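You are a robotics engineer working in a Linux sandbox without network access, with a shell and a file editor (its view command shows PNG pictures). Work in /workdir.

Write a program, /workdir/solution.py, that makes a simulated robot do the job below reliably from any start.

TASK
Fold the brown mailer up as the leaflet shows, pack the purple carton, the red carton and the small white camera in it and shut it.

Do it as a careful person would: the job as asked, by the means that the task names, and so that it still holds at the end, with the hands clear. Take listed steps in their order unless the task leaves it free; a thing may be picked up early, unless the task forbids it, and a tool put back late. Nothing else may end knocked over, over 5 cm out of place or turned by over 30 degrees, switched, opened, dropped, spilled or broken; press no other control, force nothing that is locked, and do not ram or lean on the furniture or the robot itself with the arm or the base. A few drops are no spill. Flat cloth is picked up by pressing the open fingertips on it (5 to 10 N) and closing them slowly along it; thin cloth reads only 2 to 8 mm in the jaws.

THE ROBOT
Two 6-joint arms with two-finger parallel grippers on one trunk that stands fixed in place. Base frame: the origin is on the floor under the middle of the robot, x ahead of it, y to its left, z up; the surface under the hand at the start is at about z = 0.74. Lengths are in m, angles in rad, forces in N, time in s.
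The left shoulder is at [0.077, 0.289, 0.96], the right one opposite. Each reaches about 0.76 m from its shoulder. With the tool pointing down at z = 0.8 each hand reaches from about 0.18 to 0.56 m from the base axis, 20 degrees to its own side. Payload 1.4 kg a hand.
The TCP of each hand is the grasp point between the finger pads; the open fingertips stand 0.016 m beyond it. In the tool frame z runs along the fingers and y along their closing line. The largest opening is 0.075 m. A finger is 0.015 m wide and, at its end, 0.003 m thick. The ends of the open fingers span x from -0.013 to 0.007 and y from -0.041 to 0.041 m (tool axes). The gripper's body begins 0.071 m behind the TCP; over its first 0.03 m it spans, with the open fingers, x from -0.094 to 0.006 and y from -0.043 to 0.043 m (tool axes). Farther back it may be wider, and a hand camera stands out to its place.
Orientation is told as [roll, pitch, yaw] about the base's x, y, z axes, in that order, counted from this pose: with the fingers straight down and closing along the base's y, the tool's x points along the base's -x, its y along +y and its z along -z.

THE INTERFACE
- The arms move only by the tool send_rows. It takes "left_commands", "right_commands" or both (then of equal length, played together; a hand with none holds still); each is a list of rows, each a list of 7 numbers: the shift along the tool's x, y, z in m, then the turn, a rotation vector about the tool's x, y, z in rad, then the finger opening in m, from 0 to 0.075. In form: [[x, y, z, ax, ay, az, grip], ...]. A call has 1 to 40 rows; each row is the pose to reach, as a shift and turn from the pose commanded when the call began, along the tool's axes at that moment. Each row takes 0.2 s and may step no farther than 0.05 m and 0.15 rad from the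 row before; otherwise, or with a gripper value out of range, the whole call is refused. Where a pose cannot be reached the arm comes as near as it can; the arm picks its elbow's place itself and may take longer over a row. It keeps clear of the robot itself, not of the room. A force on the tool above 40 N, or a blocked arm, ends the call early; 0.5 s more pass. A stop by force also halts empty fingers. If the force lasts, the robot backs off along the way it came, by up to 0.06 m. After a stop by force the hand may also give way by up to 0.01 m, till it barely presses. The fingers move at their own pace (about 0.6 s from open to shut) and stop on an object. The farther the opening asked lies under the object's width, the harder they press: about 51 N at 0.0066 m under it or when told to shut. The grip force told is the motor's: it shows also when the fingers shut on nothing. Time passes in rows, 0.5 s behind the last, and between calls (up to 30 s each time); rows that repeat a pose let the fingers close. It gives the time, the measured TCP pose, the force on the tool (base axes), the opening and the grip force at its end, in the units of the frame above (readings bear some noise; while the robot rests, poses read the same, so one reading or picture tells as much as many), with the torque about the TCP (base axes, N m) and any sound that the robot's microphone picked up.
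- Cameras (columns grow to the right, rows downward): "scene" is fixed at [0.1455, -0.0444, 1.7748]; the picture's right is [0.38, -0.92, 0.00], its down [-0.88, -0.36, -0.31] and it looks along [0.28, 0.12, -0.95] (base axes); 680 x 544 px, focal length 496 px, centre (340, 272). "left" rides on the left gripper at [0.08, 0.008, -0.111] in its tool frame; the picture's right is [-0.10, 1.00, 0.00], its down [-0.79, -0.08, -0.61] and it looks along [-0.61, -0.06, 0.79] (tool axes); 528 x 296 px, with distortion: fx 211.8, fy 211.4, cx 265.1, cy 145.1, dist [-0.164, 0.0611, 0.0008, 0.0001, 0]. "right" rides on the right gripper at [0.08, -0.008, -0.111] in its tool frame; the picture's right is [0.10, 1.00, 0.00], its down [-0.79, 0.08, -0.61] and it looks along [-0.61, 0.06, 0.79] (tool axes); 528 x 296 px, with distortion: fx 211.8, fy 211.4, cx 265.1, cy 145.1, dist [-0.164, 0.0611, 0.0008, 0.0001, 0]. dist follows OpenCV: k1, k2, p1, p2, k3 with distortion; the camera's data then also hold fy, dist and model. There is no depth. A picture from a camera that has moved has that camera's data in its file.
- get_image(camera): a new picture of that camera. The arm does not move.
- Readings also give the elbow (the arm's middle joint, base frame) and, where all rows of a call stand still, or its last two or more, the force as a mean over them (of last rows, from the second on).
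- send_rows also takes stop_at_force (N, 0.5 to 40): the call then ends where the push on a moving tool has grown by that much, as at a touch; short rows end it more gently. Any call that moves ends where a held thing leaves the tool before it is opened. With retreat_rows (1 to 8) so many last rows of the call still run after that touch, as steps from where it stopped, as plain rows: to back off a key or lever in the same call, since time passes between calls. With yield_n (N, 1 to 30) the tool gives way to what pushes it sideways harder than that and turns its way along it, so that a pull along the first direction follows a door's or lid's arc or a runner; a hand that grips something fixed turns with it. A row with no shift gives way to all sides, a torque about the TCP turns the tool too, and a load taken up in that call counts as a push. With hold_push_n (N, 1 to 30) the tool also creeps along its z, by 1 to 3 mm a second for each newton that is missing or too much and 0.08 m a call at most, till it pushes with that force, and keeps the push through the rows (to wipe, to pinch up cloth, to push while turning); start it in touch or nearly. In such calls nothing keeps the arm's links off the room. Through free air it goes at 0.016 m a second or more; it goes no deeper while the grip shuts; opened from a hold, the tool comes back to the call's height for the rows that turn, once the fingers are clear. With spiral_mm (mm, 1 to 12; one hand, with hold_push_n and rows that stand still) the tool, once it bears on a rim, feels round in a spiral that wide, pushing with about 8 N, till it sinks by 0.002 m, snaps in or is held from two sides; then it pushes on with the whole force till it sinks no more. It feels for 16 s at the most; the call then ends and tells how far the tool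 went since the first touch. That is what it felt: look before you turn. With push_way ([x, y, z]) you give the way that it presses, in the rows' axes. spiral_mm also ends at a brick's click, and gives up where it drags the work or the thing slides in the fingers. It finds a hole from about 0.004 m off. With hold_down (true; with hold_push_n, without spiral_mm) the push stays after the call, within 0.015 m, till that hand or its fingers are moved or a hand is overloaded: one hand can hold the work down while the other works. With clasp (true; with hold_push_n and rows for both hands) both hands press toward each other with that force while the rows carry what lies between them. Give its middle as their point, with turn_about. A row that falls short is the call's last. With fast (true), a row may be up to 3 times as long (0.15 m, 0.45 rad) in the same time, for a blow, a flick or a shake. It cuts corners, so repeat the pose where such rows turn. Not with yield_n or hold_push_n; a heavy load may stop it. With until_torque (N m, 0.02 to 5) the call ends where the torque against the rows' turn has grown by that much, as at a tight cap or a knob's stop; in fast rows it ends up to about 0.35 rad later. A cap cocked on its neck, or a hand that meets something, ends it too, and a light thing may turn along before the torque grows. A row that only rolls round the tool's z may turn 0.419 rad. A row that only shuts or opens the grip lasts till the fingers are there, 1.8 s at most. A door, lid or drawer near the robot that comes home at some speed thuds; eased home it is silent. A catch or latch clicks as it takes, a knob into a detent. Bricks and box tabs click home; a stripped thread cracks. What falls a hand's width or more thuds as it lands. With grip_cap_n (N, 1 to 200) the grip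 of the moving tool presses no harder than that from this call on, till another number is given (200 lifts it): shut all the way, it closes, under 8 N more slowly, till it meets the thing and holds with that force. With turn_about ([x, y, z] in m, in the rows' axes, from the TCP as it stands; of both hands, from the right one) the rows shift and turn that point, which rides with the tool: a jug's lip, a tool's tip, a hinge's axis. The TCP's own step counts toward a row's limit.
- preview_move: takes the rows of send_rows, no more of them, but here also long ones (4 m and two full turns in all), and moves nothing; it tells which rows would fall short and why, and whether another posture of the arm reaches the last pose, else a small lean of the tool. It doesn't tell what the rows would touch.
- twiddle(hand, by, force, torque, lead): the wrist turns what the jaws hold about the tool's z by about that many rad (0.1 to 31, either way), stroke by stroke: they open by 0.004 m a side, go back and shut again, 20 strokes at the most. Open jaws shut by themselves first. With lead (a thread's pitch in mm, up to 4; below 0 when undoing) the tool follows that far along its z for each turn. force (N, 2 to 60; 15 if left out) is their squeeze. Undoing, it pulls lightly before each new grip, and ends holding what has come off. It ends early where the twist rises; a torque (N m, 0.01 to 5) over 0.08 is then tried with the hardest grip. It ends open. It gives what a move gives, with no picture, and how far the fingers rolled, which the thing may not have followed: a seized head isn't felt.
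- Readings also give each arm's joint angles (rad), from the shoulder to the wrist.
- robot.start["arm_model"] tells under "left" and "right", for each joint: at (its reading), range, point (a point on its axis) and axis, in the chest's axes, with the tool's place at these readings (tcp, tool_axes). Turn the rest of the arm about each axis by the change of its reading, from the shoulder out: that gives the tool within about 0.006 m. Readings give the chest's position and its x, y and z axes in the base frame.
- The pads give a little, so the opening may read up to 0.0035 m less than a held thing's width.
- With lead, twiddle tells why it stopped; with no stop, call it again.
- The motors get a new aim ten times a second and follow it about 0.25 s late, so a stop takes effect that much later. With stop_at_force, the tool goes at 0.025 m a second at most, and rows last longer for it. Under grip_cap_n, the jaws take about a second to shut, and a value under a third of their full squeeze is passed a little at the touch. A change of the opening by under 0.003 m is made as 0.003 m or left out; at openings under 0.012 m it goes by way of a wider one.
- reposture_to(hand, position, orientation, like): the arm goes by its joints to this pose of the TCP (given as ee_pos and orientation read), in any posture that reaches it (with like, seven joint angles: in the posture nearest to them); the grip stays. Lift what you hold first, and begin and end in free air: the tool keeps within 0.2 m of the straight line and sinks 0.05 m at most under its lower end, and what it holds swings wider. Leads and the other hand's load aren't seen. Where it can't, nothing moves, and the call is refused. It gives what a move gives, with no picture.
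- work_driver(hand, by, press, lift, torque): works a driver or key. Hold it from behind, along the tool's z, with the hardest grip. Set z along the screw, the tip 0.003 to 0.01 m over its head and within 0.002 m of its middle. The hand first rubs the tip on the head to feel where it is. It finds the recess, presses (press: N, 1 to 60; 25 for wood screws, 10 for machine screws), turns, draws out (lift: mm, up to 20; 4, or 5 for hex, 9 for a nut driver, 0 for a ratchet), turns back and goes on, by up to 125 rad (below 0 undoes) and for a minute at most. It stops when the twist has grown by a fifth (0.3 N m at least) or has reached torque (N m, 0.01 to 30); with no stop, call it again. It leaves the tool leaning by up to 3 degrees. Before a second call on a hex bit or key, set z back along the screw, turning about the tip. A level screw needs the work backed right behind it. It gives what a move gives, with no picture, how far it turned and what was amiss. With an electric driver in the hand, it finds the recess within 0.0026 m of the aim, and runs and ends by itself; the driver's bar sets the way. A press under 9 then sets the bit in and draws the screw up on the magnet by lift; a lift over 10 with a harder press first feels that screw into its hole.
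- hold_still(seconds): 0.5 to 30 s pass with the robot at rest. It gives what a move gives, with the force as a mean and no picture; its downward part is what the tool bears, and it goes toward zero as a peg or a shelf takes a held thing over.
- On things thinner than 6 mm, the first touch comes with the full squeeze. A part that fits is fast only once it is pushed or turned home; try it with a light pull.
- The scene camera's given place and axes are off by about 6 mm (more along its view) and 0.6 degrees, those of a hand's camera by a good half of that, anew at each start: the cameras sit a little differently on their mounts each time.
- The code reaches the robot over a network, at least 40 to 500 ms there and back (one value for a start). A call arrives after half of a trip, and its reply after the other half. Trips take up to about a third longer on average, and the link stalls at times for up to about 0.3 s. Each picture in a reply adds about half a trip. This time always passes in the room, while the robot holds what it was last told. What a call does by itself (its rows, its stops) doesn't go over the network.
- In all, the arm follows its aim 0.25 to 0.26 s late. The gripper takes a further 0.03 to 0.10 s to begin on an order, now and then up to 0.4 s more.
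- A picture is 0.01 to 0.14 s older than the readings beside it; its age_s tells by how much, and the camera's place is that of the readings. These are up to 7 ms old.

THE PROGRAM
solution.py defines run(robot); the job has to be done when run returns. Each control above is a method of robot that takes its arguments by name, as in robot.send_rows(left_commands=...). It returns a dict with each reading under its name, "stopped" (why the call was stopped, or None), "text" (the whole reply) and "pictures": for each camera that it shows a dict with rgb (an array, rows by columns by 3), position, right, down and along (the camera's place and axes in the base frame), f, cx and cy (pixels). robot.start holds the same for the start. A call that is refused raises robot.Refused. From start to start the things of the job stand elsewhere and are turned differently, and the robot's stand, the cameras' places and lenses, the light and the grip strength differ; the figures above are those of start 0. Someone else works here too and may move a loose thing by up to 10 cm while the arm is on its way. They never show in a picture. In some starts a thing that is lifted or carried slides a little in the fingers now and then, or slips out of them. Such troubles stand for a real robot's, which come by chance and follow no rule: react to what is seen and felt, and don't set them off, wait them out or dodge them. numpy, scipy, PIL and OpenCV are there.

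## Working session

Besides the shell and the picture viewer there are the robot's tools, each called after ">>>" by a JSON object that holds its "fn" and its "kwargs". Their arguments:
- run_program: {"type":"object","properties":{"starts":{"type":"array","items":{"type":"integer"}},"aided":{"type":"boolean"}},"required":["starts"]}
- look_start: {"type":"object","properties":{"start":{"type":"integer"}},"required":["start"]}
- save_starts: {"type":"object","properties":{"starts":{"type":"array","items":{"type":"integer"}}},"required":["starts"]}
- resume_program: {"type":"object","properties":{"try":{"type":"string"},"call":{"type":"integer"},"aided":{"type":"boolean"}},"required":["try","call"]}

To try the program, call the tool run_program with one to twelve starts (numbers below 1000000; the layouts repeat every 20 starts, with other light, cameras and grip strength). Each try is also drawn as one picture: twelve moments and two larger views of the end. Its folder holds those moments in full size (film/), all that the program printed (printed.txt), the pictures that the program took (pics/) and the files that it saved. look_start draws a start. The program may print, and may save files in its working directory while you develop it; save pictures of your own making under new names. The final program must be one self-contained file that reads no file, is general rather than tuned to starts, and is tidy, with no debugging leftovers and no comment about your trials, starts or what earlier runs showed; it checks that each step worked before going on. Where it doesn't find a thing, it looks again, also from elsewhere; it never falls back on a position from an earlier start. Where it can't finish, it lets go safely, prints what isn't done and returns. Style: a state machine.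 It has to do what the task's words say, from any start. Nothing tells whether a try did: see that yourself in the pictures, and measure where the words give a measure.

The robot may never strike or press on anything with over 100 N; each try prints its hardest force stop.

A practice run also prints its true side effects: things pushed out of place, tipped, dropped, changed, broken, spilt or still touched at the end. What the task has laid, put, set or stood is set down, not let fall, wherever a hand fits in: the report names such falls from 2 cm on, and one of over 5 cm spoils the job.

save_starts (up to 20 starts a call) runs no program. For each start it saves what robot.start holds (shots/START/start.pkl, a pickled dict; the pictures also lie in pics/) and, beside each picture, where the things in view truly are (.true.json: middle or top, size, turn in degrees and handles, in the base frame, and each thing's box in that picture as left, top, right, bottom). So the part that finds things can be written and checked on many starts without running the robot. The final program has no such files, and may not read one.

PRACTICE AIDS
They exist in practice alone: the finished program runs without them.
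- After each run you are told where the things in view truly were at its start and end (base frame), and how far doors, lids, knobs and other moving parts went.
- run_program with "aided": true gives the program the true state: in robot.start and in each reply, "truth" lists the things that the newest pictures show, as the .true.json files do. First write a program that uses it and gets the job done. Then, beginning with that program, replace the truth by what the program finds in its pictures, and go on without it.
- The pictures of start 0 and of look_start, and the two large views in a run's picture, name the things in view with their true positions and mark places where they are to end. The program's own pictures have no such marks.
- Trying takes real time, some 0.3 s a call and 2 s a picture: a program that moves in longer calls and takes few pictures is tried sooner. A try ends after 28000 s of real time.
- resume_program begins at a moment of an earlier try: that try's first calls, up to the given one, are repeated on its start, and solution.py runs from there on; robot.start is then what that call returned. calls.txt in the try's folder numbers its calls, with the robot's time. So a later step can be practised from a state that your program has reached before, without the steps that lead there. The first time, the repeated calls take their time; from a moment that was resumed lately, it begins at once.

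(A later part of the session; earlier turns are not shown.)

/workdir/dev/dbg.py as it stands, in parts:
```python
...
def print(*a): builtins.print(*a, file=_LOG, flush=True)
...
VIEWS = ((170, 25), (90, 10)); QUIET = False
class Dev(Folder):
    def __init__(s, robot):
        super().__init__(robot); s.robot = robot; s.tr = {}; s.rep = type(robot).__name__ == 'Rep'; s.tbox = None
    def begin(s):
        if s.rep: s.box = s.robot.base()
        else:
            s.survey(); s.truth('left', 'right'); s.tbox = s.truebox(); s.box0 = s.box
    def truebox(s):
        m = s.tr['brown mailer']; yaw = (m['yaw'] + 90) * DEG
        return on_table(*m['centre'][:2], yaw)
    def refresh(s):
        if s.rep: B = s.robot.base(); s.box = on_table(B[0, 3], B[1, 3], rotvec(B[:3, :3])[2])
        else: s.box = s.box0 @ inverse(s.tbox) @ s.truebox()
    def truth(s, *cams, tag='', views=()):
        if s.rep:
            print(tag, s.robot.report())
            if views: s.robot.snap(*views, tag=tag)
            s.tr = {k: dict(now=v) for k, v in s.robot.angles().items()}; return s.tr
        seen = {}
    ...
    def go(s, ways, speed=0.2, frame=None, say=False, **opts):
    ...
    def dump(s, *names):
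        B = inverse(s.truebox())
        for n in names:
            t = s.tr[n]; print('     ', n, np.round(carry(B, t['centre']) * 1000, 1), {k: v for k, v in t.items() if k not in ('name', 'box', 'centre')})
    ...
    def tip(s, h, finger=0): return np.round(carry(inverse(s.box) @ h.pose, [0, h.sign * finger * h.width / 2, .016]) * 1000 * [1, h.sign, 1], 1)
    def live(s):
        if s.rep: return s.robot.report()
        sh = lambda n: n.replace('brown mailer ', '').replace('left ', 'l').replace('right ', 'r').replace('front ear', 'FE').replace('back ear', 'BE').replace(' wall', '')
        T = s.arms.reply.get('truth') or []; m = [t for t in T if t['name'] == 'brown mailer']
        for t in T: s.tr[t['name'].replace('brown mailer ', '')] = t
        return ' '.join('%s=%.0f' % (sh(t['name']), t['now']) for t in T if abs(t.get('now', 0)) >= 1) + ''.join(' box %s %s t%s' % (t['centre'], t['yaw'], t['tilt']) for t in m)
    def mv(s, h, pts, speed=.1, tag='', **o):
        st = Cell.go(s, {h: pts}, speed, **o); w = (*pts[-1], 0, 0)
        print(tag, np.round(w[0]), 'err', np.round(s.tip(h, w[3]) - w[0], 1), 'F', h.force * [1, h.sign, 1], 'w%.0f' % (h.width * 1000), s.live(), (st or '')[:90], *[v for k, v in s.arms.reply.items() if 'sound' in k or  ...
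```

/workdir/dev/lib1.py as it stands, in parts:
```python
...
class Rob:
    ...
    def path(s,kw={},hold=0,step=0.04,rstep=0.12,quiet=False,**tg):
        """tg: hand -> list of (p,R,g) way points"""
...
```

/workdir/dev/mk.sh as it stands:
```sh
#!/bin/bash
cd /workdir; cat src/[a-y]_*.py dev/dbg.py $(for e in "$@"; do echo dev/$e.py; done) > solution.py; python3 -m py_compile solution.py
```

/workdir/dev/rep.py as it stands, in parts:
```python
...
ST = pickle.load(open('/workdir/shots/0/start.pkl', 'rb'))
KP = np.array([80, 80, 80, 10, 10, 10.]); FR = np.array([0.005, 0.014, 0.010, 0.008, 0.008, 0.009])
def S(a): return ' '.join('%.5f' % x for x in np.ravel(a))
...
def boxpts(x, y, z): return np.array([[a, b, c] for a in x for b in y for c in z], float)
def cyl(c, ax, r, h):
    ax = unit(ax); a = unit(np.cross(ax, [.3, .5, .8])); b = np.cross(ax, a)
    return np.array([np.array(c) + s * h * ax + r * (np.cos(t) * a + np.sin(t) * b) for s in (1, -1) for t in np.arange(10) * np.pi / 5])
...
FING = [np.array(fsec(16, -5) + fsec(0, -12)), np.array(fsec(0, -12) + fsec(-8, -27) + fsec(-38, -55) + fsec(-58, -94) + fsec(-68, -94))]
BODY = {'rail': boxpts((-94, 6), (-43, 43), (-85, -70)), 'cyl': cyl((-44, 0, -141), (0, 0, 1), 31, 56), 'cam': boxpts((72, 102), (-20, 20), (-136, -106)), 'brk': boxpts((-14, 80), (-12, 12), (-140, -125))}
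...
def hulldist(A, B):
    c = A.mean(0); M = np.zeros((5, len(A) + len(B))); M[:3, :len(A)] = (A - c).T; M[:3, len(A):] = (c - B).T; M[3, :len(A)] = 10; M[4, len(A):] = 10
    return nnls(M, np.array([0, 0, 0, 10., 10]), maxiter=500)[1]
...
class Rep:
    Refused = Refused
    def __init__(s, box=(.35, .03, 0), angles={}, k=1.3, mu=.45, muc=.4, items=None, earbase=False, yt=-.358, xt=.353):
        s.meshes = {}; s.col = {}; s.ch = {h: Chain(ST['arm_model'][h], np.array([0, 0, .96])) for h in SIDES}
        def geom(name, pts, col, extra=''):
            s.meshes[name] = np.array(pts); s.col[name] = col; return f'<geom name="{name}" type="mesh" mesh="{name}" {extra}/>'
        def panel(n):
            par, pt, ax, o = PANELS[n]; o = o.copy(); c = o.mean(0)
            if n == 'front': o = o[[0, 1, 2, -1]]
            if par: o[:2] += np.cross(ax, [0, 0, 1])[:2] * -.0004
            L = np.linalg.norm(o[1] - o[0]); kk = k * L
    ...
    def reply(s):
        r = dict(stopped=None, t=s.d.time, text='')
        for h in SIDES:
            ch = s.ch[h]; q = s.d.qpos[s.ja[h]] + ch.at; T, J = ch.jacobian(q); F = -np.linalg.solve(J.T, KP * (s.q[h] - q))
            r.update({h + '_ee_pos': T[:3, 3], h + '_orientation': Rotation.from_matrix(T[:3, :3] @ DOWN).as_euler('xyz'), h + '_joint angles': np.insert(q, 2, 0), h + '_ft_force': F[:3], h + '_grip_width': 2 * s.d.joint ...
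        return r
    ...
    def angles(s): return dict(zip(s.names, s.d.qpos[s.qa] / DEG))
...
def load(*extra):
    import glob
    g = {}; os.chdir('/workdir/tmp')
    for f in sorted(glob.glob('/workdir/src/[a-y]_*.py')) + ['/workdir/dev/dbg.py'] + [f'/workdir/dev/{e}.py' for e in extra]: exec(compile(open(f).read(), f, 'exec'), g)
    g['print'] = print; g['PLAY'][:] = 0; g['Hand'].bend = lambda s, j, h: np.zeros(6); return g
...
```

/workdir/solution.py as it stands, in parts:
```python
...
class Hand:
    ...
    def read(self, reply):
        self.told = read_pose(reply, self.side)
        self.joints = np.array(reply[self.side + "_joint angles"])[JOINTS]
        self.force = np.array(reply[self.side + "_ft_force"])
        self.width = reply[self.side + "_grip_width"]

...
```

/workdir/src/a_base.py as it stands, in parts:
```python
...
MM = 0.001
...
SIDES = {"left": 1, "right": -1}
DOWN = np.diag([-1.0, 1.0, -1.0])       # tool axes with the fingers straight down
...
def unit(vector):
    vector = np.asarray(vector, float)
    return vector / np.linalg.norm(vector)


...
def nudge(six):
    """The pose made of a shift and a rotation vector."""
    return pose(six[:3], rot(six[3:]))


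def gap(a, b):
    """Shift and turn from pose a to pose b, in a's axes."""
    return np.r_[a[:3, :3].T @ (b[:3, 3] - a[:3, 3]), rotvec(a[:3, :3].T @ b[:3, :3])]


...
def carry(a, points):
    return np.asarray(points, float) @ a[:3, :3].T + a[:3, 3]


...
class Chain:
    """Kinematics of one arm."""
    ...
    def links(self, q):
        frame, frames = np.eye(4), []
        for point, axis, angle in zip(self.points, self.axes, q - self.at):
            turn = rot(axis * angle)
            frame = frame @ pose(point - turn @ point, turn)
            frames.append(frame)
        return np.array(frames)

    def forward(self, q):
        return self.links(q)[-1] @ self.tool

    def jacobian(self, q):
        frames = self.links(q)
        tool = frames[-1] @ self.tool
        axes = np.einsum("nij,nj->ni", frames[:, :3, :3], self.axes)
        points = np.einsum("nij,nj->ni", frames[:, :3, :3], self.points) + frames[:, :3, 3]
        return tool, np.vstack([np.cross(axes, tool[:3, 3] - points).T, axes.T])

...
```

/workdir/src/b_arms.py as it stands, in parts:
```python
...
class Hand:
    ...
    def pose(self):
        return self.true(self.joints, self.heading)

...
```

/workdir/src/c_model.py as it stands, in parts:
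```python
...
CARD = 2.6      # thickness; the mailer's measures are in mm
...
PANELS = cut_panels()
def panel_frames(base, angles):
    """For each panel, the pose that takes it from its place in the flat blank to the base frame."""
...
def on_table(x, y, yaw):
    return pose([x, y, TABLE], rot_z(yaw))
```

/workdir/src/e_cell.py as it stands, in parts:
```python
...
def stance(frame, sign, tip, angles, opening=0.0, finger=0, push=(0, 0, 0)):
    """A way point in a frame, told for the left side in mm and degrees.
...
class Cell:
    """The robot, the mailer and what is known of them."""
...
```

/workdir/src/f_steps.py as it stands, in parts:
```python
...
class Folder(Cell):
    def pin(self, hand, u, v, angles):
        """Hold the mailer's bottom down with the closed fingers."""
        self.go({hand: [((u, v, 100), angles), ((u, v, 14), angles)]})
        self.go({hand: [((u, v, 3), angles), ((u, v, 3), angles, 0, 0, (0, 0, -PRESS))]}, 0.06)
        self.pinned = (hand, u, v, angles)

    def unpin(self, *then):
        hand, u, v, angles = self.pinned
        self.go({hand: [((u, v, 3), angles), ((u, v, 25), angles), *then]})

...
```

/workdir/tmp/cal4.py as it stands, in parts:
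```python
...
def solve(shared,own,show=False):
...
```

>>> {"fn": "run_program", "kwargs": {"starts": [11], "aided": true}}

```text
start 11: the program ran to its end; ended at 77 s after 74 calls; force stops 0; side effects: none; picture: runs/018_start11/film.png
truly, at the start (base frame, m): brown mailer middle [0.369, 0.002, 0.741], turned -92.0 degrees; purple carton middle [0.495, -0.225, 0.748], turned -86.0 degrees; brown mailer inside top [0.373, 0.002, 0.743], turned -92.0 degrees; red carton middle [0.634, -0.232, 0.748], turned -119.0 degrees; small white camera middle [0.483, 0.225, 0.754], turned -85.0 degrees; brown mailer right wall top middle [0.363, -0.176, 0.741], turned to 0.0 degrees (shut 90.0, open 0.0); brown mailer right inner wall middle [0.362, -0.214, 0.741], turned to 0.0 degrees (shut 90.0, open 0.0); brown mailer left front ear middle [0.277, 0.133, 0.741], turned to -0.0 degrees (shut 90.0, open 0.0); brown mailer right outer wall middle [0.364, -0.137, 0.741], turned to 0.0 degrees (shut 90.0, open 0.0); brown mailer left outer wall middle [0.373, 0.141, 0.741], turned to 0.0 degrees (shut 90.0, open 0.0); brown mailer left wall top middle [0.375, 0.18, 0.741], turned to 0.0 degrees (shut 90.0, open 0.0); brown mailer left inner wall middle [0.376, 0.218, 0.741], turned to 0.0 degrees (shut 90.0, open 0.0); brown mailer right front ear middle [0.269, -0.122, 0.741], turned to -0.0 degrees (shut 90.0, open 0.0); brown mailer right back ear middle [0.46, -0.129, 0.741], turned to 0.0 degrees (shut 90.0, open 0.0); brown mailer front wall middle [0.272, 0.005, 0.741], turned to 0.0 degrees (shut 90.0, open 0.0); travel bottle middle [0.495, -0.32, 0.782], turned -115.0 degrees
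truly, at the end (base frame, m): brown mailer middle [0.39, 0.003, 0.741], turned -99.0 degrees; purple carton middle [0.495, -0.225, 0.748], turned -86.0 degrees; brown mailer inside top [0.394, 0.002, 0.743], turned -99.0 degrees; red carton middle [0.634, -0.232, 0.748], turned -119.0 degrees; small white camera middle [0.523, 0.218, 0.754], turned -94.0 degrees; brown mailer front wall middle [0.308, 0.016, 0.769], turned to 51.5 degrees (shut 90.0, open 0.0); brown mailer left front ear middle [0.343, 0.131, 0.781], turned to 47.0 degrees (shut 90.0, open 0.0); brown mailer right outer wall middle [0.368, -0.134, 0.742], turned to 0.0 degrees (shut 90.0, open 0.0); brown mailer back wall middle [0.486, -0.012, 0.742], turned to 0.0 degrees (shut 90.0, open 0.0); brown mailer right front ear middle [0.288, -0.11, 0.768], turned to -0.0 degrees (shut 90.0, open 0.0); brown mailer right back ear middle [0.464, -0.138, 0.742], turned to 0.0 degrees (shut 90.0, open 0.0); brown mailer right wall top middle [0.362, -0.173, 0.742], turned to -0.0 degrees (shut 90.0, open 0.0); brown mailer left outer wall middle [0.412, 0.14, 0.742], turned to 0.0 degrees (shut 90.0, open 0.0); brown mailer right inner wall middle [0.356, -0.211, 0.742], turned to -0.0 degrees (shut 90.0, open 0.0); brown mailer left wall top middle [0.418, 0.179, 0.742], turned to 0.1 degrees (shut 90.0, open 0.0); brown mailer lid middle [0.58, -0.027, 0.742], turned to -0.0 degrees (shut 90.0, open 0.0)
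truly, parts that move: brown mailer right wall top turns from 90 (shut) to 0 (open) degrees: 0 at the start, 0 to 0 on the way, -0 at the end; brown mailer right inner wall turns from 90 (shut) to 0 (open) degrees: 0 at the start, 0 to 0 on the way, -0 at the end; brown mailer left front ear turns from 90 (shut) to 0 (open) degrees: -0 at the start, -0 to 84.7 on the way, 47 at the end; brown mailer right outer wall turns from 90 (shut) to 0 (open) degrees: 0 at the start, 0 to 0.1 on the way, 0 at the end; brown mailer left outer wall turns from 90 (shut) to 0 (open) degrees: 0 at the start, 0 to 0 on the way, 0 at the end; brown mailer left wall top turns from 90 (shut) to 0 (open) degrees: 0 at the start, 0 to 0.1 on the way, 0.1 at the end; brown mailer left inner wall turns from 90 (shut) to 0 (open) degrees: 0 at the start, 0 to 0 on the way, 0 at the end; brown mailer right front ear turns from 90 (shut) to 0 (open) degrees: -0 at the start, -0 to -0 on the way, -0 at the end
```

```bash
cd /workdir; cut -c1-150 $(ls -d runs/* | tail -1)/out.txt
```

```text
 [-80 126  32] err [-2.6 21.7 -1.1] F [ 0.   4.3 -1.6] w51 lFE=29 box [0.369, 0.002, 0.741] -92.0 t0 
    box [0.369, 0.002, 0.741] -92.0 0 lFE=9
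 [-80. 106.  45.] err [-2.8 13.2 -0.6] F [-0.3  2.8  1.7] w51 lFE=68 box [0.369, 0.002, 0.741] -92.0 t0 
 [-114  104   16] err [ 0.9  4.  -0.3] F [ 2.2  0.4 -1.6] w20 lFE=76 box [0.369, 0.002, 0.741] -92.0 t0 
pinch [-114.  100.   16.] err [ 0.3  0.8 -0.1] F [ 1.9 -1.4  0. ] w2 lFE=84 box [0.369, 0.002, 0.741] -92.0 t0 
[-0.02, 0.05, 0.09]
10 [-110.  100.   25.] err [ 0.   0.9 -0.7] F [-3.3  1.8 -0.1] w2 lFE=85 front=10 box [0.369, 0.002, 0.741] -92.0 t0 
[-0.01, -0.2, 0.19]
20 [-105.  100.   33.] err [-0.4  0.8 -0.6] F [-2.8  0.5 -1.8] w2 lFE=85 front=21 box [0.369, 0.002, 0.741] -92.0 t0 
[0.05, -0.18, 0.19]
30 [-99. 100.  40.] err [-0.7  1.2 -1.1] F [-3.7  0.   0.3] w2 lFE=84 front=30 box [0.369, 0.002, 0.741] -92.0 t0 
[0.1, -0.25, 0.24]
40 [-92. 100.  46.] err [-0.6  0.7 -1.3] F [-3.4  0.6  0. ] w2 lFE=85 front=41 box [0.369, 0.002, 0.741] -92.0 t0 
[0.18, -0.15, 0.24]
down [-105.  100.   33.] err [-0.7  0.3  0.1] F [ 2.4 -0.2 -0.3] w2 lFE=85 front=21 box [0.369, 0.002, 0.741] -92.0 t0 
[0.01, -0.06, 0.14]
open [-105.  100.   33.] err [-2.5  2.  -0.6] F [ 1.3  0.6 -1.4] w40 lFE=63 front=17 box [0.369, 0.002, 0.741] -92.0 t0 
rest [-142   55    5] err [-1.3  1.8  0. ] F [0.4 0.  1.6] w60 front=13 lFE=47 box [0.369, 0.002, 0.741] -92.0 t0 
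15 f1.8 [-130.   55.    7.] err [1.3 0.2 2.1] F [-2.9 -2.3 -0.5] w54 lFE=47 front=15 box [0.369, 0.002, 0.741] -92.0 t0 
27 f2.3 [-125.   55.   18.] err [1.6 1.3 0.6] F [-0.4 -1.5 -1.8] w50 lFE=47 front=25 box [0.369, 0.002, 0.741] -92.0 t0 
39 f2.5 [-117.   55.   31.] err [1.  1.1 0. ] F [-0.7 -2.1 -2.3] w46 lFE=47 front=35 box [0.37, 0.002, 0.741] -92.0 t0 
51 f2.8 [-106.   55.   42.] err [-2.6  1.9 -2. ] F [-1.4 -2.2 -3.5] w41 lFE=47 front=44 box [0.37, 0.002, 0.741] -92.0 t0 
63 f3.6 [-92.  55.  51.] err [1.5 1.2 1.6] F [-3.6 -1.6 -0.4] w36 lFE=47 front=61 box [0.371, 0.002, 0.741] -93.0 t0 
75 f3.7 [-78.  55.  57.] err [-0.6  1.4 -0.1] F [-2.4 -2.1 -3.2] w32 lFE=47 front=72 box [0.371, 0.002, 0.741] -93.0 t0 
87 f4.2 [-66.  55.  59.] err [2.4 1.7 0. ] F [-5.4  0.5  0.5] w27 lFE=47 front=89 box [0.371, 0.003, 0.741] -93.0 t0 
99 f4.2 [-54.  55.  59.] err [-3.5  1.7  0.4] F [-8.   1.6  7.4] w22 front=93 lFE=47 box [0.372, 0.003, 0.741] -93.0 t0 
111 f5.1 [-43.  55.  56.] err [-10.1   2.9  -4.8] F [-7.9  1.7  4.3] w22 front=93 lFE=47 box [0.375, 0.003, 0.741] -95.0 t0 
123 f6.7 [-32.  55.  51.] err [-12.3   7.7 -10.3] F [-7.2 -0.2  2.8] w22 front=93 lFE=47 box [0.381, 0.003, 0.741] -98.0 t0 
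135 f7.8 [-23.  55.  44.] err [-19.9   8.3  -9.3] F [-10.7   3.1  12.1] w22 front=92 lFE=47 box [0.383, 0.003, 0.741] -98.0 t0 
147 f9.3 [-15.  55.  35.] err [-22.8  20.6 -24.5] F [-3.  -1.1  2. ] w22 lFE=47 front=71 box [0.39, 0.003, 0.741] -99.0 t0 
159 f8.4 [-10.  55.  25.] err [-28.3  22.1 -20. ] F [-9.9  5.3 16.2] w22 lFE=47 front=70 box [0.39, 0.003, 0.741] -99.0 t0 
171 f7.5 [-6. 55. 13.] err [-32.8  22.4 -11.9] F [-15.1  10.5  33.1] w22 lFE=47 front=70 box [0.39, 0.003, 0.741] -99.0 t0 
171 f6.5 [-6. 55. 13.] err [-32.4  22.6 -11.1] F [-15.7   9.6  34.3] w22 lFE=47 front=70 box [0.39, 0.003, 0.741] -99.0 t0 
back [-85 115 110] err [-1.1  0.7  0.9] F [ 0.3 -1.3 -0.8] w31 lFE=47 front=52 box [0.39, 0.003, 0.741] -99.0 t0 
end    box [0.39, 0.003, 0.741] -99.0 0 
```

```bash
cd /workdir
sed -i 's/items=None, earbase=False/items=None, earbase=True/; s/k=1.3, mu=.45/k=1.4, mu=.36/' dev/rep.py
cat > dev/e12.py <<'E'
SETUP=dict(box=(.369,.002,0))
def run(robot):
    c=Dev(robot); c.begin(); c.go({c.left:[((0,150,150),(0,20,-60),60)],c.right:[((0,150,150),(0,20,-60),60)]})
    h,other=c.both; v=50; H=((0,22,3),(0,30,-90),0,0)
    c.go({h:[((-110,v+60,90),(4,12,-90),60,-1),((-140,v,25),(6,8,-90),60,-1)]})
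    c.pin(other, 0, 22, (0, 30, -90)); c.truth('left')
    for ahead,side,z,past,sp,back in [(7,8,-3,24,.12,0),(7,8,-5,36,.12,3),(7,8,-5,50,.12,5),(7,3,-5,36,.12,3),(12,8,-5,36,.12,3),(3,8,-5,36,.12,3),(7,8,-5,36,.22,3),(7,8,-5,36,.05,3),(7,15,-5,36,.12,3)]:
        L=(ahead,side,-90); print('--',ahead,side,z,past,sp)
        c.go({h:[((-140,v,25),L,60,-1),((-140,v,12),L,60,-1)]},.15); Cell.go(c,{h:[((-140,v,z),L,60,-1)]},.04); a=c.tip(h,-1)
        st=Cell.go(c,{h:[((-132+past,v,z),L,60,-1)],other:[(*H,(-back,0,-20))]},.04); print(a,c.tip(h,-1),h.force,st)
        c.mv(h,[((-130+past,v,12),L,60,-1),((-126+past,v,32),L,60,-1)],sp)
        Cell.go(c,{h:[((-135,v,40),L,60,-1),((-146,v,35),L,60,-1)],other:[(*H,(0,0,-20))]},.12); print(c.live())
        c.go({h:[((-122,v,35),L,60,-1),((-122,v,0),L,60,-1),((-122,v,25),L,60,-1)]},.1); c.truth('left'); c.refresh()
    c.unpin()
E
python3 dev/rep.py e12 0.002 | grep -v "^ *box.*|  |" | cut -c1-200 | head -24; dev/mk.sh e12
```

```text
== 0.002
-- 7 8 -3 24 0.12
[-140.    50.     1.1] [-131.9   50.7    1. ] [-10.9439   4.1625   7.4882] None
 [-102   50   32] err [-24.7   1.1  -3.8] F [-5.1166 -1.1548 -5.3449] w60     box 369 2 z-0 yaw -0 | front=22[0..22] | Rtip-/base:12 Rtip+/base:13 Ltip-/table:10 Ltip+/front:6 Ltip-/front:5 !Lfin+~Rra
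    box 369 2 z-0 yaw -0 | front=7[7..24] | Rtip-/base:8 Rtip+/base:8 Ltip-/front:3 !Lj5~Rj4=21 !Lfin+~Rrail=7 !Lj5~Rfore=24
-- 7 8 -5 36 0.12
[-140.    50.1    1.1] [-137.2   50.8    4.9] [-14.9345   3.4745  12.3454] None
 [-90  50  32] err [-22.3  14.   -8.9] F [-4.0297 -0.4219 -8.0741] w60     box 369 2 z-0 yaw -0 | front=0[-0..5] | Rtip-/base:11 Rtip+/base:13 Ltip-/table:13 Ltip+/front:10 Ltip-/front:4 Lfin+/Rrail:1
-- 7 8 -5 50 0.12
[-140.    50.1    1.1] [-135.6   50.8    7.8] [-16.9458   2.9437  13.9558] None
 [-76  50  32] err [-35.1  16.5 -19.7] F [ -4.3698  -4.4086 -14.968 ] w60     box 368 4 z-0 yaw -0 |  | Rtip-/base:13 Rtip+/base:16 Ltip-/table:13 Ltip+/front:12 Lrail/Rrail:15 Lfin+/Rrail:13 !Lfin+~R
-- 7 3 -5 36 0.12
[-140.    50.1    0.6] [-131.8   51.1    3. ] [-13.8196   3.4777   9.9685] None
 [-90  50  32] err [-35.    2.5  -3. ] F [-6.9496 -1.0987 -4.328 ] w61     box 364 6 z-0 yaw -1 | front=22[0..22] | Rtip-/base:11 Rtip+/base:20 Ltip-/table:10 Ltip+/front:11 Ltip-/front:6 !Lfin+~Rrail
    box 364 6 z-0 yaw -1 | front=7[7..25] | Rtip-/base:8 Rtip+/base:8 Ltip-/front:5 !Lj5~Rfore=7 !Lj5~Rj4=4 !Lj5~Rj5=21 !Lj5~Rcyl=9 !Lrail~Rrail=7 !Lfin+~Rrail=2 !Lfin-~shelf=11
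-- 12 8 -5 36 0.12
[-140.    50.1    1.4] [-139.8   50.1    0.9] [-13.8751   3.5151  12.6779] None
 [-90  50  32] err [-35.8   3.4  -6. ] F [-6.8693 -1.3079 -4.8909] w61     box 365 7 z-0 yaw -1 | front=21[1..21] | Rtip-/base:13 Rtip+/base:14 Ltip-/table:11 Ltip+/front:3 Ltip-/front:12 !Lj5~Rj4=6 !
    box 365 7 z-0 yaw -2 | front=7[7..26] | Rtip-/base:8 Rtip+/base:7 Ltip-/front:5 !Lfin+~Rrail=10 !Lfin-~shelf=6
     box 365 7 z-0 yaw -2 | front=5 | Rtip-/base:8 Rtip+/base:7 Ltip-/front:0 !Lfin-~shelf=8 !Lfin+~Rrail=6
-- 3 8 -5 36 0.12
[-140.    50.     0.9] [-136.8   50.2    9.3] [-14.7066   3.3286  13.6995] None
 [-90  50  32] err [-28.4  15.4  -9.3] F [-5.0184 -0.8457 -8.9217] w60     box 365 7 z-0 yaw -2 | front=0[0..5] | Rtip-/base:10 Rtip+/base:12 Ltip+/front:11 Ltip-/table:9 Lrail/Rrail:7 Lfin+/Rrail:11 
-- 7 8 -5 36 0.22
```

>>> {"fn": "run_program", "kwargs": {"starts": [11], "aided": true}}

```text
start 11: the program ran to its end; ended at 99 s after 91 calls; force stops 4, the hardest at 51 N; side effects: none; picture: runs/019_start11/film.png
truly, at the start (base frame, m): brown mailer middle [0.369, 0.002, 0.741], turned -92.0 degrees; purple carton middle [0.495, -0.225, 0.748], turned -86.0 degrees; brown mailer inside top [0.373, 0.002, 0.743], turned -92.0 degrees; red carton middle [0.634, -0.232, 0.748], turned -119.0 degrees; small white camera middle [0.483, 0.225, 0.754], turned -85.0 degrees; brown mailer right wall top middle [0.363, -0.176, 0.741], turned to 0.0 degrees (shut 90.0, open 0.0); brown mailer right inner wall middle [0.362, -0.214, 0.741], turned to 0.0 degrees (shut 90.0, open 0.0); brown mailer left front ear middle [0.277, 0.133, 0.741], turned to -0.0 degrees (shut 90.0, open 0.0); brown mailer right outer wall middle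 [0.364, -0.137, 0.741], turned to 0.0 degrees (shut 90.0, open 0.0); brown mailer left outer wall middle [0.373, 0.141, 0.741], turned to 0.0 degrees (shut 90.0, open 0.0); brown mailer left wall top middle [0.375, 0.18, 0.741], turned to 0.0 degrees (shut 90.0, open 0.0); brown mailer left inner wall middle [0.376, 0.218, 0.741], turned to 0.0 degrees (shut 90.0, open 0.0); brown mailer right front ear middle [0.269, -0.122, 0.741], turned to -0.0 degrees (shut 90.0, open 0.0); brown mailer right back ear middle [0.46, -0.129, 0.741], turned to 0.0 degrees (shut 90.0, open 0.0); brown mailer front wall middle [0.272, 0.005, 0.741], turned to 0.0 degrees (shut 90.0, open 0.0); travel bottle middle [0.495, -0.32, 0.782], turned -115.0 degrees
truly, at the end (base frame, m): brown mailer middle [0.388, 0.007, 0.742], turned -92.0 degrees; purple carton middle [0.495, -0.225, 0.748], turned -86.0 degrees; brown mailer inside top [0.392, 0.006, 0.743], turned -92.0 degrees; red carton middle [0.634, -0.232, 0.748], turned -119.0 degrees; small white camera middle [0.487, 0.223, 0.754], turned -88.0 degrees; brown mailer front wall middle [0.291, 0.011, 0.742], turned to 0.0 degrees (shut 90.0, open 0.0); brown mailer left front ear middle [0.298, 0.138, 0.742], turned to 0.0 degrees (shut 90.0, open 0.0); brown mailer right outer wall middle [0.382, -0.132, 0.742], turned to -0.0 degrees (shut 90.0, open 0.0); brown mailer back wall middle [0.485, 0.002, 0.742], turned to -0.0 degrees (shut 90.0, open 0.0); brown mailer left outer wall middle [0.394, 0.145, 0.742], turned to 0.0 degrees (shut 90.0, open 0.0); brown mailer right front ear middle [0.287, -0.117, 0.742], turned to 0.0 degrees (shut 90.0, open 0.0); brown mailer right back ear middle [0.478, -0.125, 0.742],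 turned to 0.0 degrees (shut 90.0, open 0.0); brown mailer right wall top middle [0.381, -0.171, 0.742], turned to 0.0 degrees (shut 90.0, open 0.0); brown mailer left wall top middle [0.396, 0.184, 0.742], turned to -0.0 degrees (shut 90.0, open 0.0); brown mailer right inner wall middle [0.379, -0.209, 0.742], turned to -0.0 degrees (shut 90.0, open 0.0); brown mailer left inner wall middle [0.397, 0.223, 0.742], turned to -0.0 degrees (shut 90.0, open 0.0)
truly, parts that move: brown mailer right wall top turns from 90 (shut) to 0 (open) degrees: 0 at the start, 0 to 0 on the way, 0 at the end; brown mailer right inner wall turns from 90 (shut) to 0 (open) degrees: 0 at the start, 0 to 0 on the way, -0 at the end; brown mailer left front ear turns from 90 (shut) to 0 (open) degrees: -0 at the start, -0 to -0 on the way, 0 at the end; brown mailer right outer wall turns from 90 (shut) to 0 (open) degrees: 0 at the start, 0 to 0 on the way, -0 at the end; brown mailer left outer wall turns from 90 (shut) to 0 (open) degrees: 0 at the start, 0 to 0 on the way, 0 at the end; brown mailer left wall top turns from 90 (shut) to 0 (open) degrees: 0 at the start, 0 to 0 on the way, -0 at the end; brown mailer left inner wall turns from 90 (shut) to 0 (open) degrees: 0 at the start, 0 to 0 on the way, -0 at the end; brown mailer right front ear turns from 90 (shut) to 0 (open) degrees: -0 at the start, -0 to -0 on the way, 0 at the end
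```

```bash
cd /workdir; cut -c1-150 $(ls -d runs/* | tail -1)/out.txt
```

```text
-- 7 8 -3 24 0.12
[-142.8   52.5    3.8] [-132.9   54.4    3.8] [-7.8  2.7 10. ] None
 [-102   50   32] err [-30.5   4.5 -27.8] F [-6.9 -0.3  8.4] w60  box [0.369, 0.002, 0.741] -92.0 t0 left hand out of reach, approached as far as the 
 box [0.369, 0.002, 0.741] -92.0 t0
  34 l cmd [-122   50   25] err [16.4  2.5 -9.2] F [-0.5  0.5 -3.1] w 60.0
-- 7 8 -5 36 0.12
  36 l cmd [-140   50   12] err [22.9 -3.3 -4.7] F [0.2 1.3 5.6] w 60.0
[-116.3   47.5    5.4] [-114.3   48.6    5.4] [-7.3  2.3 18.5] left hand out of reach, approached as far as the arm can: row 3 (row 3: the arm would m
 [-90  50  32] err [-24.3  -1.4 -26.6] F [-6.3  2.2 19.1] w60  box [0.369, 0.002, 0.741] -92.0 t0 left hand out of reach, approached as far as the arm
 box [0.369, 0.002, 0.741] -92.0 t0
-- 7 8 -5 50 0.12
[-140.2   51.1    3.6] [-136.4   53.1    4.4] [-10.    0.6  13.1] left hand out of reach, approached as far as the arm can: row 5 (row 5: the arm woul
 [-76  50  32] err [-60.4   3.1 -27.6] F [-10.1   1.4  12.7] w59  box [0.369, 0.002, 0.741] -92.0 t0 left hand out of reach, approached as far as the 
 box [0.369, 0.002, 0.741] -92.0 t0
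  50 l cmd [-122   50   25] err [14.5  1.2 -3.9] F [-0.3 -0.  -2.5] w 60.0
-- 7 3 -5 36 0.12
   ** left hand out of reach, approached as far as the arm can: row 1 (row 1: the arm would meet the other arm; short by 0.022 m and 0.105 rad) {'left
  51 l cmd [-140   50   12] err [31.5  1.6 10.4] F [ 0.4  0.2 -2.1] w 60.0
[-108.4   51.7   22.4] [-109.    51.8   22.5] [-2.4  0.2 -0.3] left hand out of reach, approached as far as the arm can: row 1 (row 1: the arm would m
 [-90  50  32] err [-18.7   1.5  -9. ] F [-0.8  1.4 -0.2] w60  box [0.369, 0.002, 0.741] -92.0 t0 left hand out of reach, approached as far as the arm
 box [0.369, 0.003, 0.741] -92.0 t0
   ** left hand out of reach, approached as far as the arm can: row 1 (row 1: the arm would meet the other arm; short by 0.004 m and 0.017 rad) {'left
  56 l cmd [-122   50   25] err [-2.2 -0.5 11.7] F [-1.   0.9 -0.1] w 60.0
-- 12 8 -5 36 0.12
[-140.3   52.5    4. ] [-137.    55.1    3. ] [-8.9  0.5 15.4] left hand out of reach, approached as far as the arm can: row 6 (row 6: the arm would m
 [-90  50  32] err [-47.    5.1 -29. ] F [-9.   0.5 15.4] w61  box [0.369, 0.003, 0.741] -92.0 t0 left hand out of reach, approached as far as the arm
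 box [0.37, 0.003, 0.741] -92.0 t0
-- 3 8 -5 36 0.12
[-142.1   53.5    3.4] [-139.    55.3    8.2] [-7.2 -1.4 14.8] left hand out of reach, approached as far as the arm can: row 4 (row 4: the arm would m
 [-90  50  32] err [-49.    5.3 -23.8] F [-7.  -0.3 14.2] w59  box [0.37, 0.003, 0.741] -92.0 t0 left hand out of reach, approached as far as the arm 
 box [0.37, 0.003, 0.741] -92.0 t0
  72 l cmd [-122   50   25] err [16.7  4.2 -8.9] F [ 0.5 -0.6 -2.1] w 60.0
-- 7 8 -5 36 0.22
  73 l cmd [-140   50   12] err [18.8  1.2 -5.5] F [-0.8  0.6  5.8] w 60.0
[-120.1   51.1    5.3] [-119.9   52.2    7.3] [-1.5 -0.3  0.6] stopped in row 6 (right hand): the force on the tool passed its limit at 41 N (the read
 [-90  50  32] err [-11.7   7.9 -23.7] F [-2.9  1.8 -2. ] w60  box [0.37, 0.004, 0.741] -92.0 t0 left hand out of reach, approached as far as the arm 
 box [0.37, 0.004, 0.741] -92.0 t0
  80 l cmd [-122   50   25] err [ 2.1 -7.1  4.3] F [-0.4  0.8 -0.9] w 60.0
-- 7 8 -5 36 0.05
[-137.9   43.8    4.3] [-137.6   43.9    4.9] [ 0.9 -0.7  2.7] stopped in row 5 (left hand): the arm was blocked (hand on something outside); the comm
 [-90  50  32] err [-15.6   9.8 -21.8] F [-4.6  1.4 -1.3] w60  box [0.389, 0.005, 0.742] -92.0 t0 left hand out of reach, approached as far as the arm
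 box [0.388, 0.006, 0.741] -92.0 t0
  89 l cmd [-122   50   25] err [11.6  0.9 -1. ] F [-0.2  0.2 -2.8] w 60.0
-- 7 15 -5 36 0.12
  90 l cmd [-140   50   12] err [13.  -5.   2.1] F [-1.7 -0.1  1.4] w 60.0
[-125.4   45.9    6.5] [-120.7   47.6    6.5] [-7.9  0.8 10.2] None
 [-90  50  32] err [-20.7  10.5  -9.1] F [-4.6 -1.1 -6.1] w60  box [0.388, 0.006, 0.741] -92.0 t0 
 box [0.387, 0.007, 0.741] -92.0 t0
  99 r cmd [ 0 22 25] err [-8.6  2.3 -6.8] F [ 0.4  1.  -0.8] w 0.0
```

```bash
cd /workdir; cat > dev/st.py <<'E'
"""Static clearance checks: from st import *;  clear(y, L=(tip,angles,opening,finger,push), R=..., angles={})"""
import sys; sys.path.insert(0, '/workdir/dev')
from rep import *
import rep as _r
g = _r.load(); stance, swing = g['stance'], g['swing']
CH = {h: Chain(ST['arm_model'][h], np.array([0, 0, .96])) for h in SIDES}
def parts(h, q, w):
    ch = CH[h]; P, A, T = ch.points, ch.axes, ch.tool; L = ch.links(q); tool = L[-1] @ T
    o = {'fore': carry(L[2], cyl((P[2] + P[3]) / 2 + [0, 0, .03], P[3] - P[2], .035, .13)), 'j4': carry(L[3], cyl(P[3], A[3], .032, .035)), 'j5': carry(L[3], cyl(P[4] + unit(P[4] - P[5]) * [1, 1, 0] * .03, A[4], .03, .03))}
    for n, p in BODY.items(): o[n] = carry(tool, p * MM)
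    for sg in (1, -1): o['fin' + ('+' if sg * SIDES[h] > 0 else '-')] = carry(tool, (FING[1] * MM + [0, w / 2, 0]) * [1, sg, 1])
    return o
def ik(h, box, st):
    T, w, push = stance(box, SIDES[h], *st); ch = CH[h]
    q = ch.solve(pose([.3, SIDES[h] * .2, .93], DOWN), ch.at); T0 = ch.forward(q); d = gap(T0, T)
    for f in (.34, .67, 1):
        q = ch.solve(T0 @ nudge(d * f), q)
        if q is None: return None
    qc = q + ch.jacobian(q)[1].T @ np.r_[push, np.cross(T[:3, 2] * .016, push)] / (KP / 1.1)
    return q, qc, w
def room(y, xt):
    yt = y - .39
    return {'shelf': boxpts((-.075, .17), (-.44, .44), (.8, .855)), 'shirts': boxpts((xt - .115, xt + .115), (yt - .095, yt + .095), (.74, .782)), 'bottles': boxpts((xt + .127, xt + .215), (yt - .043, yt + .103), (.74, .824)),
            'tray': boxpts((xt - .123, xt + .123), (yt + .677, yt + .94), (.74, .775)), 'teal': boxpts((xt - .06, xt + .08), (yt + .72, yt + .9), (.74, .84)), 'leaflet': np.array([[xt + a, yt + b, c] for a, c in ((.28, .74), (.43, .995), (.43, .74)) for b in (.51, .94)])}
def dist(A, B, cut=.06):
    d = max((A.min(0) - B.max(0)).max(), (B.min(0) - A.max(0)).max())
    return d if d > cut else hulldist(A, B)
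def clear(y, L=None, R=None, angles=None, x=.369, xt=.303, skip=()):
    """Smallest spare margin in mm (joint margin counts 200 mm/rad over 0.06) and what sets it."""
    box = on_table(x, y, 0); S = {}; res = []
    for h, st in (('left', L), ('right', R)):
        if st is None: continue
        s = ik(h, box, st)
        if s is None: return -99, h + ' no IK'
        q, qc, w = s; m = np.minimum(q - CH[h].range[:, 0], CH[h].range[:, 1] - q); res.append(((m.min() - .06) * 200, f'{h[0]} j{m.argmin() + 1}'))
        S[h] = (parts(h, q, w), parts(h, qc, w)); obs = room(y, xt)
        if angles is not None:
            F = panel_frames(box, {n: angles.get(n, angles.get(n.split(' ', 1)[-1], 0)) for n in PANELS})
            obs.update({n: carry(F[n], [[*p, z] for p in PANELS[n][3] for z in (0, CARD * MM)]) for n in PANELS if n not in skip})
        for a, A in S[h][0].items():
            if 'fin' not in a: res.append((A[:, 2].min() * 1000 - 750, f'{h[0]}{a}~table'))
            res += [(dist(A, B) * 1000 - (8 if b not in PANELS else 2), f'{h[0]}{a}~{b}') for b, B in obs.items()]
    if len(S) == 2:
        for k in (0, 1):
            res += [(dist(A, B) * 1000 - (25 if {a, b} & {'j4', 'j5', 'fore'} else 10), f'l{a}~r{b}') for a, A in S['left'][k].items() for b, B in S['right'][k].items()]
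    m, n = min(res); return round(m), n
def show(tag, ys=(-.055, .04, .135), **k): print(tag, *['%4d %-16s' % clear(y, **k) for y in ys])
E
cat > tmp/t.py <<'E'
from st import *
for yaw in (-90,-30,0,40,70):
  for tilt in (20,35):
    H=((0,10,3),(0,tilt,yaw),0,0,(0,0,-20)); W=((-95,40,0),(7,8,-90),60,-1); W2=((-5,40,13),(25,30,-90),22,-1)
    print(yaw,tilt,'Lwork',*['%4d %-13s'%clear(y,L=w,R=H) for y in (.02,.135) for w in (W,W2)],'Rwork',*['%4d %-13s'%clear(y,R=w,L=H) for y in (-.055,) for w in (W,W2)])
E
PYTHONPATH=dev python3 tmp/t.py
```

```text
Traceback (most recent call last):
  File "/workdir/tmp/t.py", line 1, in <module>
    from st import *
  File "/workdir/dev/st.py", line 3, in <module>
    from rep import *
  File "/workdir/dev/rep.py", line 2, in <module>
    import sys, os, pickle, mujoco, numpy as np, cv2
ModuleNotFoundError: No module named 'cv2'
```

```bash
cd /workdir; echo $PYTHONPATH; cat > dev/q.sh <<'E'
#!/bin/bash
# static queries: dev/q.sh <<EOF ... (st.py preloaded)
cd /workdir; (echo "import sys; sys.path.insert(0,'/workdir/dev'); from st import *"; cat) > tmp/q_$$.py; python3 tmp/q_$$.py; rm tmp/q_$$.py
E
chmod +x dev/q.sh; tail -n +2 tmp/t.py | dev/q.sh
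```

```text
-90 20 Lwork  -25 lj5~rcyl       -22 lfin+~rj5      -25 lj5~rcyl       -24 lfin+~rj5     Rwork  -25 lcyl~rj5       -24 lj5~rfin+    
-90 35 Lwork  -22 lj5~rj4        -10 lfin+~rfin-    -20 lj5~rcyl       -10 lfin+~rfin-   Rwork  -23 lcyl~rj5       -10 lfin-~rfin+  
-30 20 Lwork  -20 lj5~rj4         -4 lfin+~rrail    -13 lj5~rj4         -4 lfin+~rrail   Rwork  -18 lj4~rj5         -4 lrail~rfin+  
-30 35 Lwork   -5 lfin+~rrail     18 lfin+~rrail     -5 lfin+~rrail     18 lfin+~rrail   Rwork   -5 lrail~rfin+     18 lrail~rfin+  
0 20 Lwork   -5 lrail~rcam       0 lfin+~rrail     -5 lrail~rcam       0 lfin+~rrail   Rwork   -5 lcam~rrail       0 lrail~rfin+  
0 35 Lwork   14 lrail~rcam      23 lfin+~rrail     14 lrail~rcam      23 lfin+~rrail   Rwork   14 lcam~rrail      23 lrail~rfin+  
40 20 Lwork  -25 lj5~rbrk       -10 lrail~rcam     -25 lj5~rbrk       -10 lrail~rcam    Rwork  -25 lbrk~rj5       -10 lcam~rrail   
40 35 Lwork  -23 lj5~rcam        10 rrail~table    -15 lj5~rcam        10 rrail~table   Rwork  -21 lcam~rj5        10 lrail~table  
70 20 Lwork  -22 lj5~rcam       -10 lfin-~rcam     -25 lj5~rbrk       -10 lrail~rcam    Rwork  -25 lcam~rj5       -10 lcam~rrail   
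70 35 Lwork  -25 lj5~rcam         1 lrail~rcam     -25 lj5~rbrk        -9 r j6          Rwork  -25 lcam~rj5         1 lcam~rrail   
```

```bash
cd /workdir; sed -i 's/v=50; H=((0,22,3),(0,30,-90),0,0)/v=45; H=((0,15,3),(0,35,0),0,0)/; s/c.pin(other, 0, 22, (0, 30, -90))/c.pin(other, 0, 15, H[1])/; s/(7,3,-5,36,.12,3)/(7,8,-8,36,.12,3)/; s/(12,8,-5,36/(10,8,-5,36/; s/(-146,v,35)/(-142,v,35)/' dev/e12.py; python3 dev/rep.py e12 0.002 | grep -o -e '^--.*' -e 'front=[^ ]*' -e '![^ ]*' -e '^\[[^]]*\] \[[^]]*\]' | tr '\n' ' ' | sed 's/-- /\n/g'
```

```text
!Lj5~Rcam=1 !Lj5~Rbrk=24 
7 8 -3 24 0.12 [-140.1   45.2    1.1] [-132.    45.8    1. ] front=22[0..22] front=7[7..24] 
7 8 -5 36 0.12 [-140.    45.1    1.1] [-137.1   45.8    4.9] front=0[-0..5] 
7 8 -5 50 0.12 [-140.    45.1    1.1] [-135.6   45.8    7.8] !Lfin+~Rrail=9 
7 8 -8 36 0.12 [-140.    45.1    1.1] [-136.8   45.6    4.7] 
10 8 -5 36 0.12 [-140.    45.1    1.3] [-132.9   46.1    0.9] front=22[0..22] front=7[7..25] 
3 8 -5 36 0.12 [-140.1   45.1    0.9] [-136.9   45.3    9.2] front=0[0..5] 
7 8 -5 36 0.22 [-140.1   45.1    1.1] [-136.8   45.7    4.8] 
7 8 -5 36 0.05 [-140.    45.1    1.1] [-136.8   45.7    4.8] 
7 15 -5 36 0.12 [-139.4   45.5    1.8] [-136.2   46.1    5.5] 
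```

```bash
cd /workdir; cat > dev/e12.py <<'E'
SETUP=dict(box=(.369,.002,0))
def run(robot):
    c=Dev(robot); c.begin(); c.go({c.left:[((0,150,150),(0,20,-60),60)],c.right:[((0,150,150),(0,20,0),60)]})
    h,other=c.both; v=45; H=((0,15,3),(0,35,0),0,0); w=60
    c.go({h:[((-110,v+60,90),(4,12,-90),60,-1),((-140,v,25),(6,8,-90),60,-1)]})
    c.pin(other, 0, 15, H[1]); c.truth('left')
    for ahead,side,N,sp in [(9,8,8,.12),(9,8,11,.12),(9,8,14,.12),(9,8,11,.22),(9,4,11,.12),(13,8,11,.12),(6,8,11,.12),(9,8,14,.06),(9,14,11,.12)]:
        L=(ahead,side,-90); print('--',ahead,side,N,sp)
        c.go({h:[((-139,v,25),L,w,-1),((-139,v,12),L,w,-1)]},.15); Cell.go(c,{h:[((-139,v,-2),L,w,-1)]},.04); a=c.tip(h,-1)
        st=Cell.go(c,{h:[((-131,v,-2),L,w,-1,(3,0,0)),((-131,v,-2),L,w,-1,(7,0,0))],other:[(*H,(-3,0,-22))]},.04); b=c.tip(h,-1)
        st=st or Cell.go(c,{h:[((-131,v,0),L,w,-1,(N,0,0))],other:[(*H,(-N/2,0,-22))]},.04); print(a,b,c.tip(h,-1),h.force,st and st[:70])
        c.mv(h,[((-131,v,14),L,w,-1,(N,0,1)),((-124,v,33),L,w,-1,(N*.9,0,-1))],sp)
        Cell.go(c,{h:[((-124,v,36),L,w,-1,(1,0,0)),((-141,v,35),L,w,-1)],other:[(*H,(0,0,-20))]},.12); print(c.live())
        c.go({h:[((-122,v,35),L,w,-1),((-122,v,0),L,w,-1),((-122,v,25),L,w,-1)]},.1); c.truth('left'); c.refresh()
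    c.unpin()
E
python3 dev/rep.py e12 0.002 | grep -o -e '^--.*' -e 'front=[^ ]*' -e '![^ ]*' -e '^\[[^]]*\] \[[^]]*\] \[[^]]*\]' -e 'TROUB.*' | tr '\n' ' ' | sed 's/-- /\n/g'
```

```text
!Lj5~Rcam=1 !Lj5~Rbrk=24 
9 8 8 0.12 [-139.2   45.3    1.2] [-132.    45.1    1.2] [-131.9   45.1    1.2] front=26[0..26] front=7[7..26] front=5 
9 8 11 0.12 [-139.2   45.3    1.2] [-131.    44.9    1.2] [-130.5   45.1    1.2] front=36[5..36] front=13[13..36] front=5[5..13] 
9 8 14 0.12 [-139.2   45.3    1.2] [-130.7   44.9    1.2] [-127.6   47.2    1.4] front=41[5..41] front=16[16..42] front=5[5..16] 
9 8 11 0.22 [-141.    44.     1.2] [-130.6   43.7    1.3] [-130.3   43.8    1.4] front=38[5..38] front=17[17..39] front=5[5..17] 
9 4 11 0.12 [-139.2   45.3    0.8] [-130.7   45.     0.8] [-130.    45.4    1.1] front=38[5..38] front=17[17..38] front=5[5..17] 
13 8 11 0.12 [-139.1   45.3    1.4] [-130.3   44.7    1.4] [-129.8   44.8    1.5] front=38[5..38] front=17[17..39] front=5[5..17] 
6 8 11 0.12 [-139.1   45.2    1.1] [-131.    44.9    1.1] [-130.4   45.1    1.2] front=37[5..37] front=17[17..37] front=5[5..17] 
9 8 14 0.06 [-139.2   45.3    1.2] [-130.8   44.8    1.2] [-125.5   48.2    1.8] front=44[5..44] front=18[18..44] 
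9 14 11 0.12 [-139.1   45.2    1.8] [-124.9   43.8    1.9] [-123.7   43.7    3.7] front=64[18..64] front=30[30..64] 
```

```bash
cd /workdir; python3 - <<'E'
s=open('dev/dbg.py').read()
s=s.replace('''    def __init__(s, robot):
        super().__init__(robot); s.robot = robot; s.tr = {}; s.rep = type(robot).__name__ == 'Rep'; s.tbox = None
''','''    def __init__(s, robot):
        s.rep = type(robot).__name__ == 'Rep'; s.tr = {}; s.tbox = None; s.at = None
        if not s.rep: robot = Counted(robot)
        if RESUME and not s.rep: robot.start = dict(robot.start, **RESUME['start']); robot.n = RESUME['n']
        super().__init__(robot); s.robot = robot
        if RESUME and not s.rep:
            s.at = RESUME['name']; s.__dict__.update(RESUME['cell'])
            for h in s.both: h.__dict__.update(RESUME[h.side])
            if isinstance(getattr(s, 'pinned', None), tuple): s.pinned = (s.arms.hands[s.pinned[0]], *s.pinned[1:])
    def ck(s, name):
        if s.rep: return
        plain = lambda v: isinstance(v, (np.ndarray, dict, float, int, str, type(None)))
        st = dict(name=name, n=s.robot.n, start={k: v for k, v in {**s.robot.start, **s.arms.reply}.items() if k not in ('pictures', 'text')}, cell={k: v for k, v in s.__dict__.items() if plain(v) and k not in ('at', 'rep')})
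        if getattr(s, 'pinned', None): st['cell']['pinned'] = (s.pinned[0].side, *s.pinned[1:])
        for h in s.both: st[h.side] = {k: v for k, v in h.__dict__.items() if plain(v)}
        pickle.dump(st, open(f'ck_{name}.pkl', 'wb')); print('CK', name, s.robot.n, 't=%.0f' % s.arms.reply['t'])
''')
s=s.replace('''class Dev(Folder):''','''RESUME = None
class Counted:
    def __init__(s, robot): s._r = robot; s.n = 0; s.start = robot.start; s.Refused = robot.Refused
    def __getattr__(s, k):
        f = getattr(s._r, k)
        def call(**a): s.n += 1; return f(**a)
        return call
class Dev(Folder):''')
open('dev/dbg.py','w').write(s)
E
cat > dev/mk.sh <<'E'
#!/bin/bash
# dev/mk.sh [-r RUNNUMBER CHECKPOINT] EXP...
cd /workdir; R=""
if [ "$1" = -r ]; then R=$(python3 -c "
import pickle,base64,glob,sys,zlib
f=glob.glob('runs/$2_*/ck_$3.pkl')[0]; b=open(f,'rb').read()
print('import base64,zlib; RESUME=pickle.loads(zlib.decompress(base64.b64decode(%r)))'%base64.b64encode(zlib.compress(b)).decode()); print('resume try',f.split('/')[1],'call',pickle.loads(b)['n'],file=sys.stderr)"); shift 3; fi
(cat src/[a-y]_*.py dev/dbg.py; echo "$R"; cat $(for e in "$@"; do echo dev/$e.py; done)) > solution.py; python3 -m py_compile solution.py
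E
cat > dev/e12.py <<'E'
SETUP=dict(box=(.369,.002,0)); TRIALS=[(9,8,8,.12),(9,8,11,.12),(9,8,14,.12),(9,8,11,.22),(13,8,11,.12),(6,8,11,.12),(9,14,11,.12)]
def run(robot):
    c=Dev(robot); h,other=c.both; v=45; H=((0,15,3),(0,35,0),0,0); w=60
    if not c.at:
        c.begin(); c.go({c.left:[((0,170,150),(0,20,-60),60)],c.right:[((0,150,150),(0,20,0),60)]}); c.ck('flat')
        c.pin(other, 0, 15, H[1])
        c.go({h:[((-110,v+60,90),(4,12,-90),60,-1),((-140,v,25),(6,8,-90),60,-1)]}); c.truth('left'); c.ck('pinned')
    for ahead,side,N,sp in TRIALS:
        L=(ahead,side,-90); print('--',ahead,side,N,sp)
        c.go({h:[((-139,v,25),L,w,-1),((-139,v,12),L,w,-1)]},.15); Cell.go(c,{h:[((-139,v,-2),L,w,-1)]},.04); a=c.tip(h,-1)
        st=Cell.go(c,{h:[((-131,v,-2),L,w,-1,(3,0,0)),((-131,v,-2),L,w,-1,(7,0,0))],other:[(*H,(-3,0,-22))]},.04); b=c.tip(h,-1)
        st=st or Cell.go(c,{h:[((-131,v,0),L,w,-1,(N,0,0))],other:[(*H,(-N/2,0,-22))]},.04); print(a,b,c.tip(h,-1),h.force,st and st[:70])
        c.mv(h,[((-131,v,14),L,w,-1,(N,0,1)),((-124,v,33),L,w,-1,(N*.9,0,-1))],sp)
        Cell.go(c,{h:[((-124,v,36),L,w,-1,(1,0,0)),((-141,v,35),L,w,-1)],other:[(*H,(0,0,-20))]},.12); print(c.live())
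        c.truth('left'); c.refresh()
        if c.tr.get('front wall',c.tr.get('front'))['now']>4: break
    c.unpin()
E
python3 dev/rep.py e12 0.002 | grep -o -e '^--.*' -e 'front=[^ ]*' -e '![^ ]*' -e '^\[[^]]*\] \[[^]]*\] \[[^]]*\]' -e 'TROUB.*' | tr '\n' ' ' | sed 's/-- /\n/g'; dev/mk.sh e12
```

```text
9 8 8 0.12 [-139.2   45.3    1.2] [-132.    45.1    1.2] [-131.9   45.1    1.2] front=26[0..26] front=7[7..26] 
```

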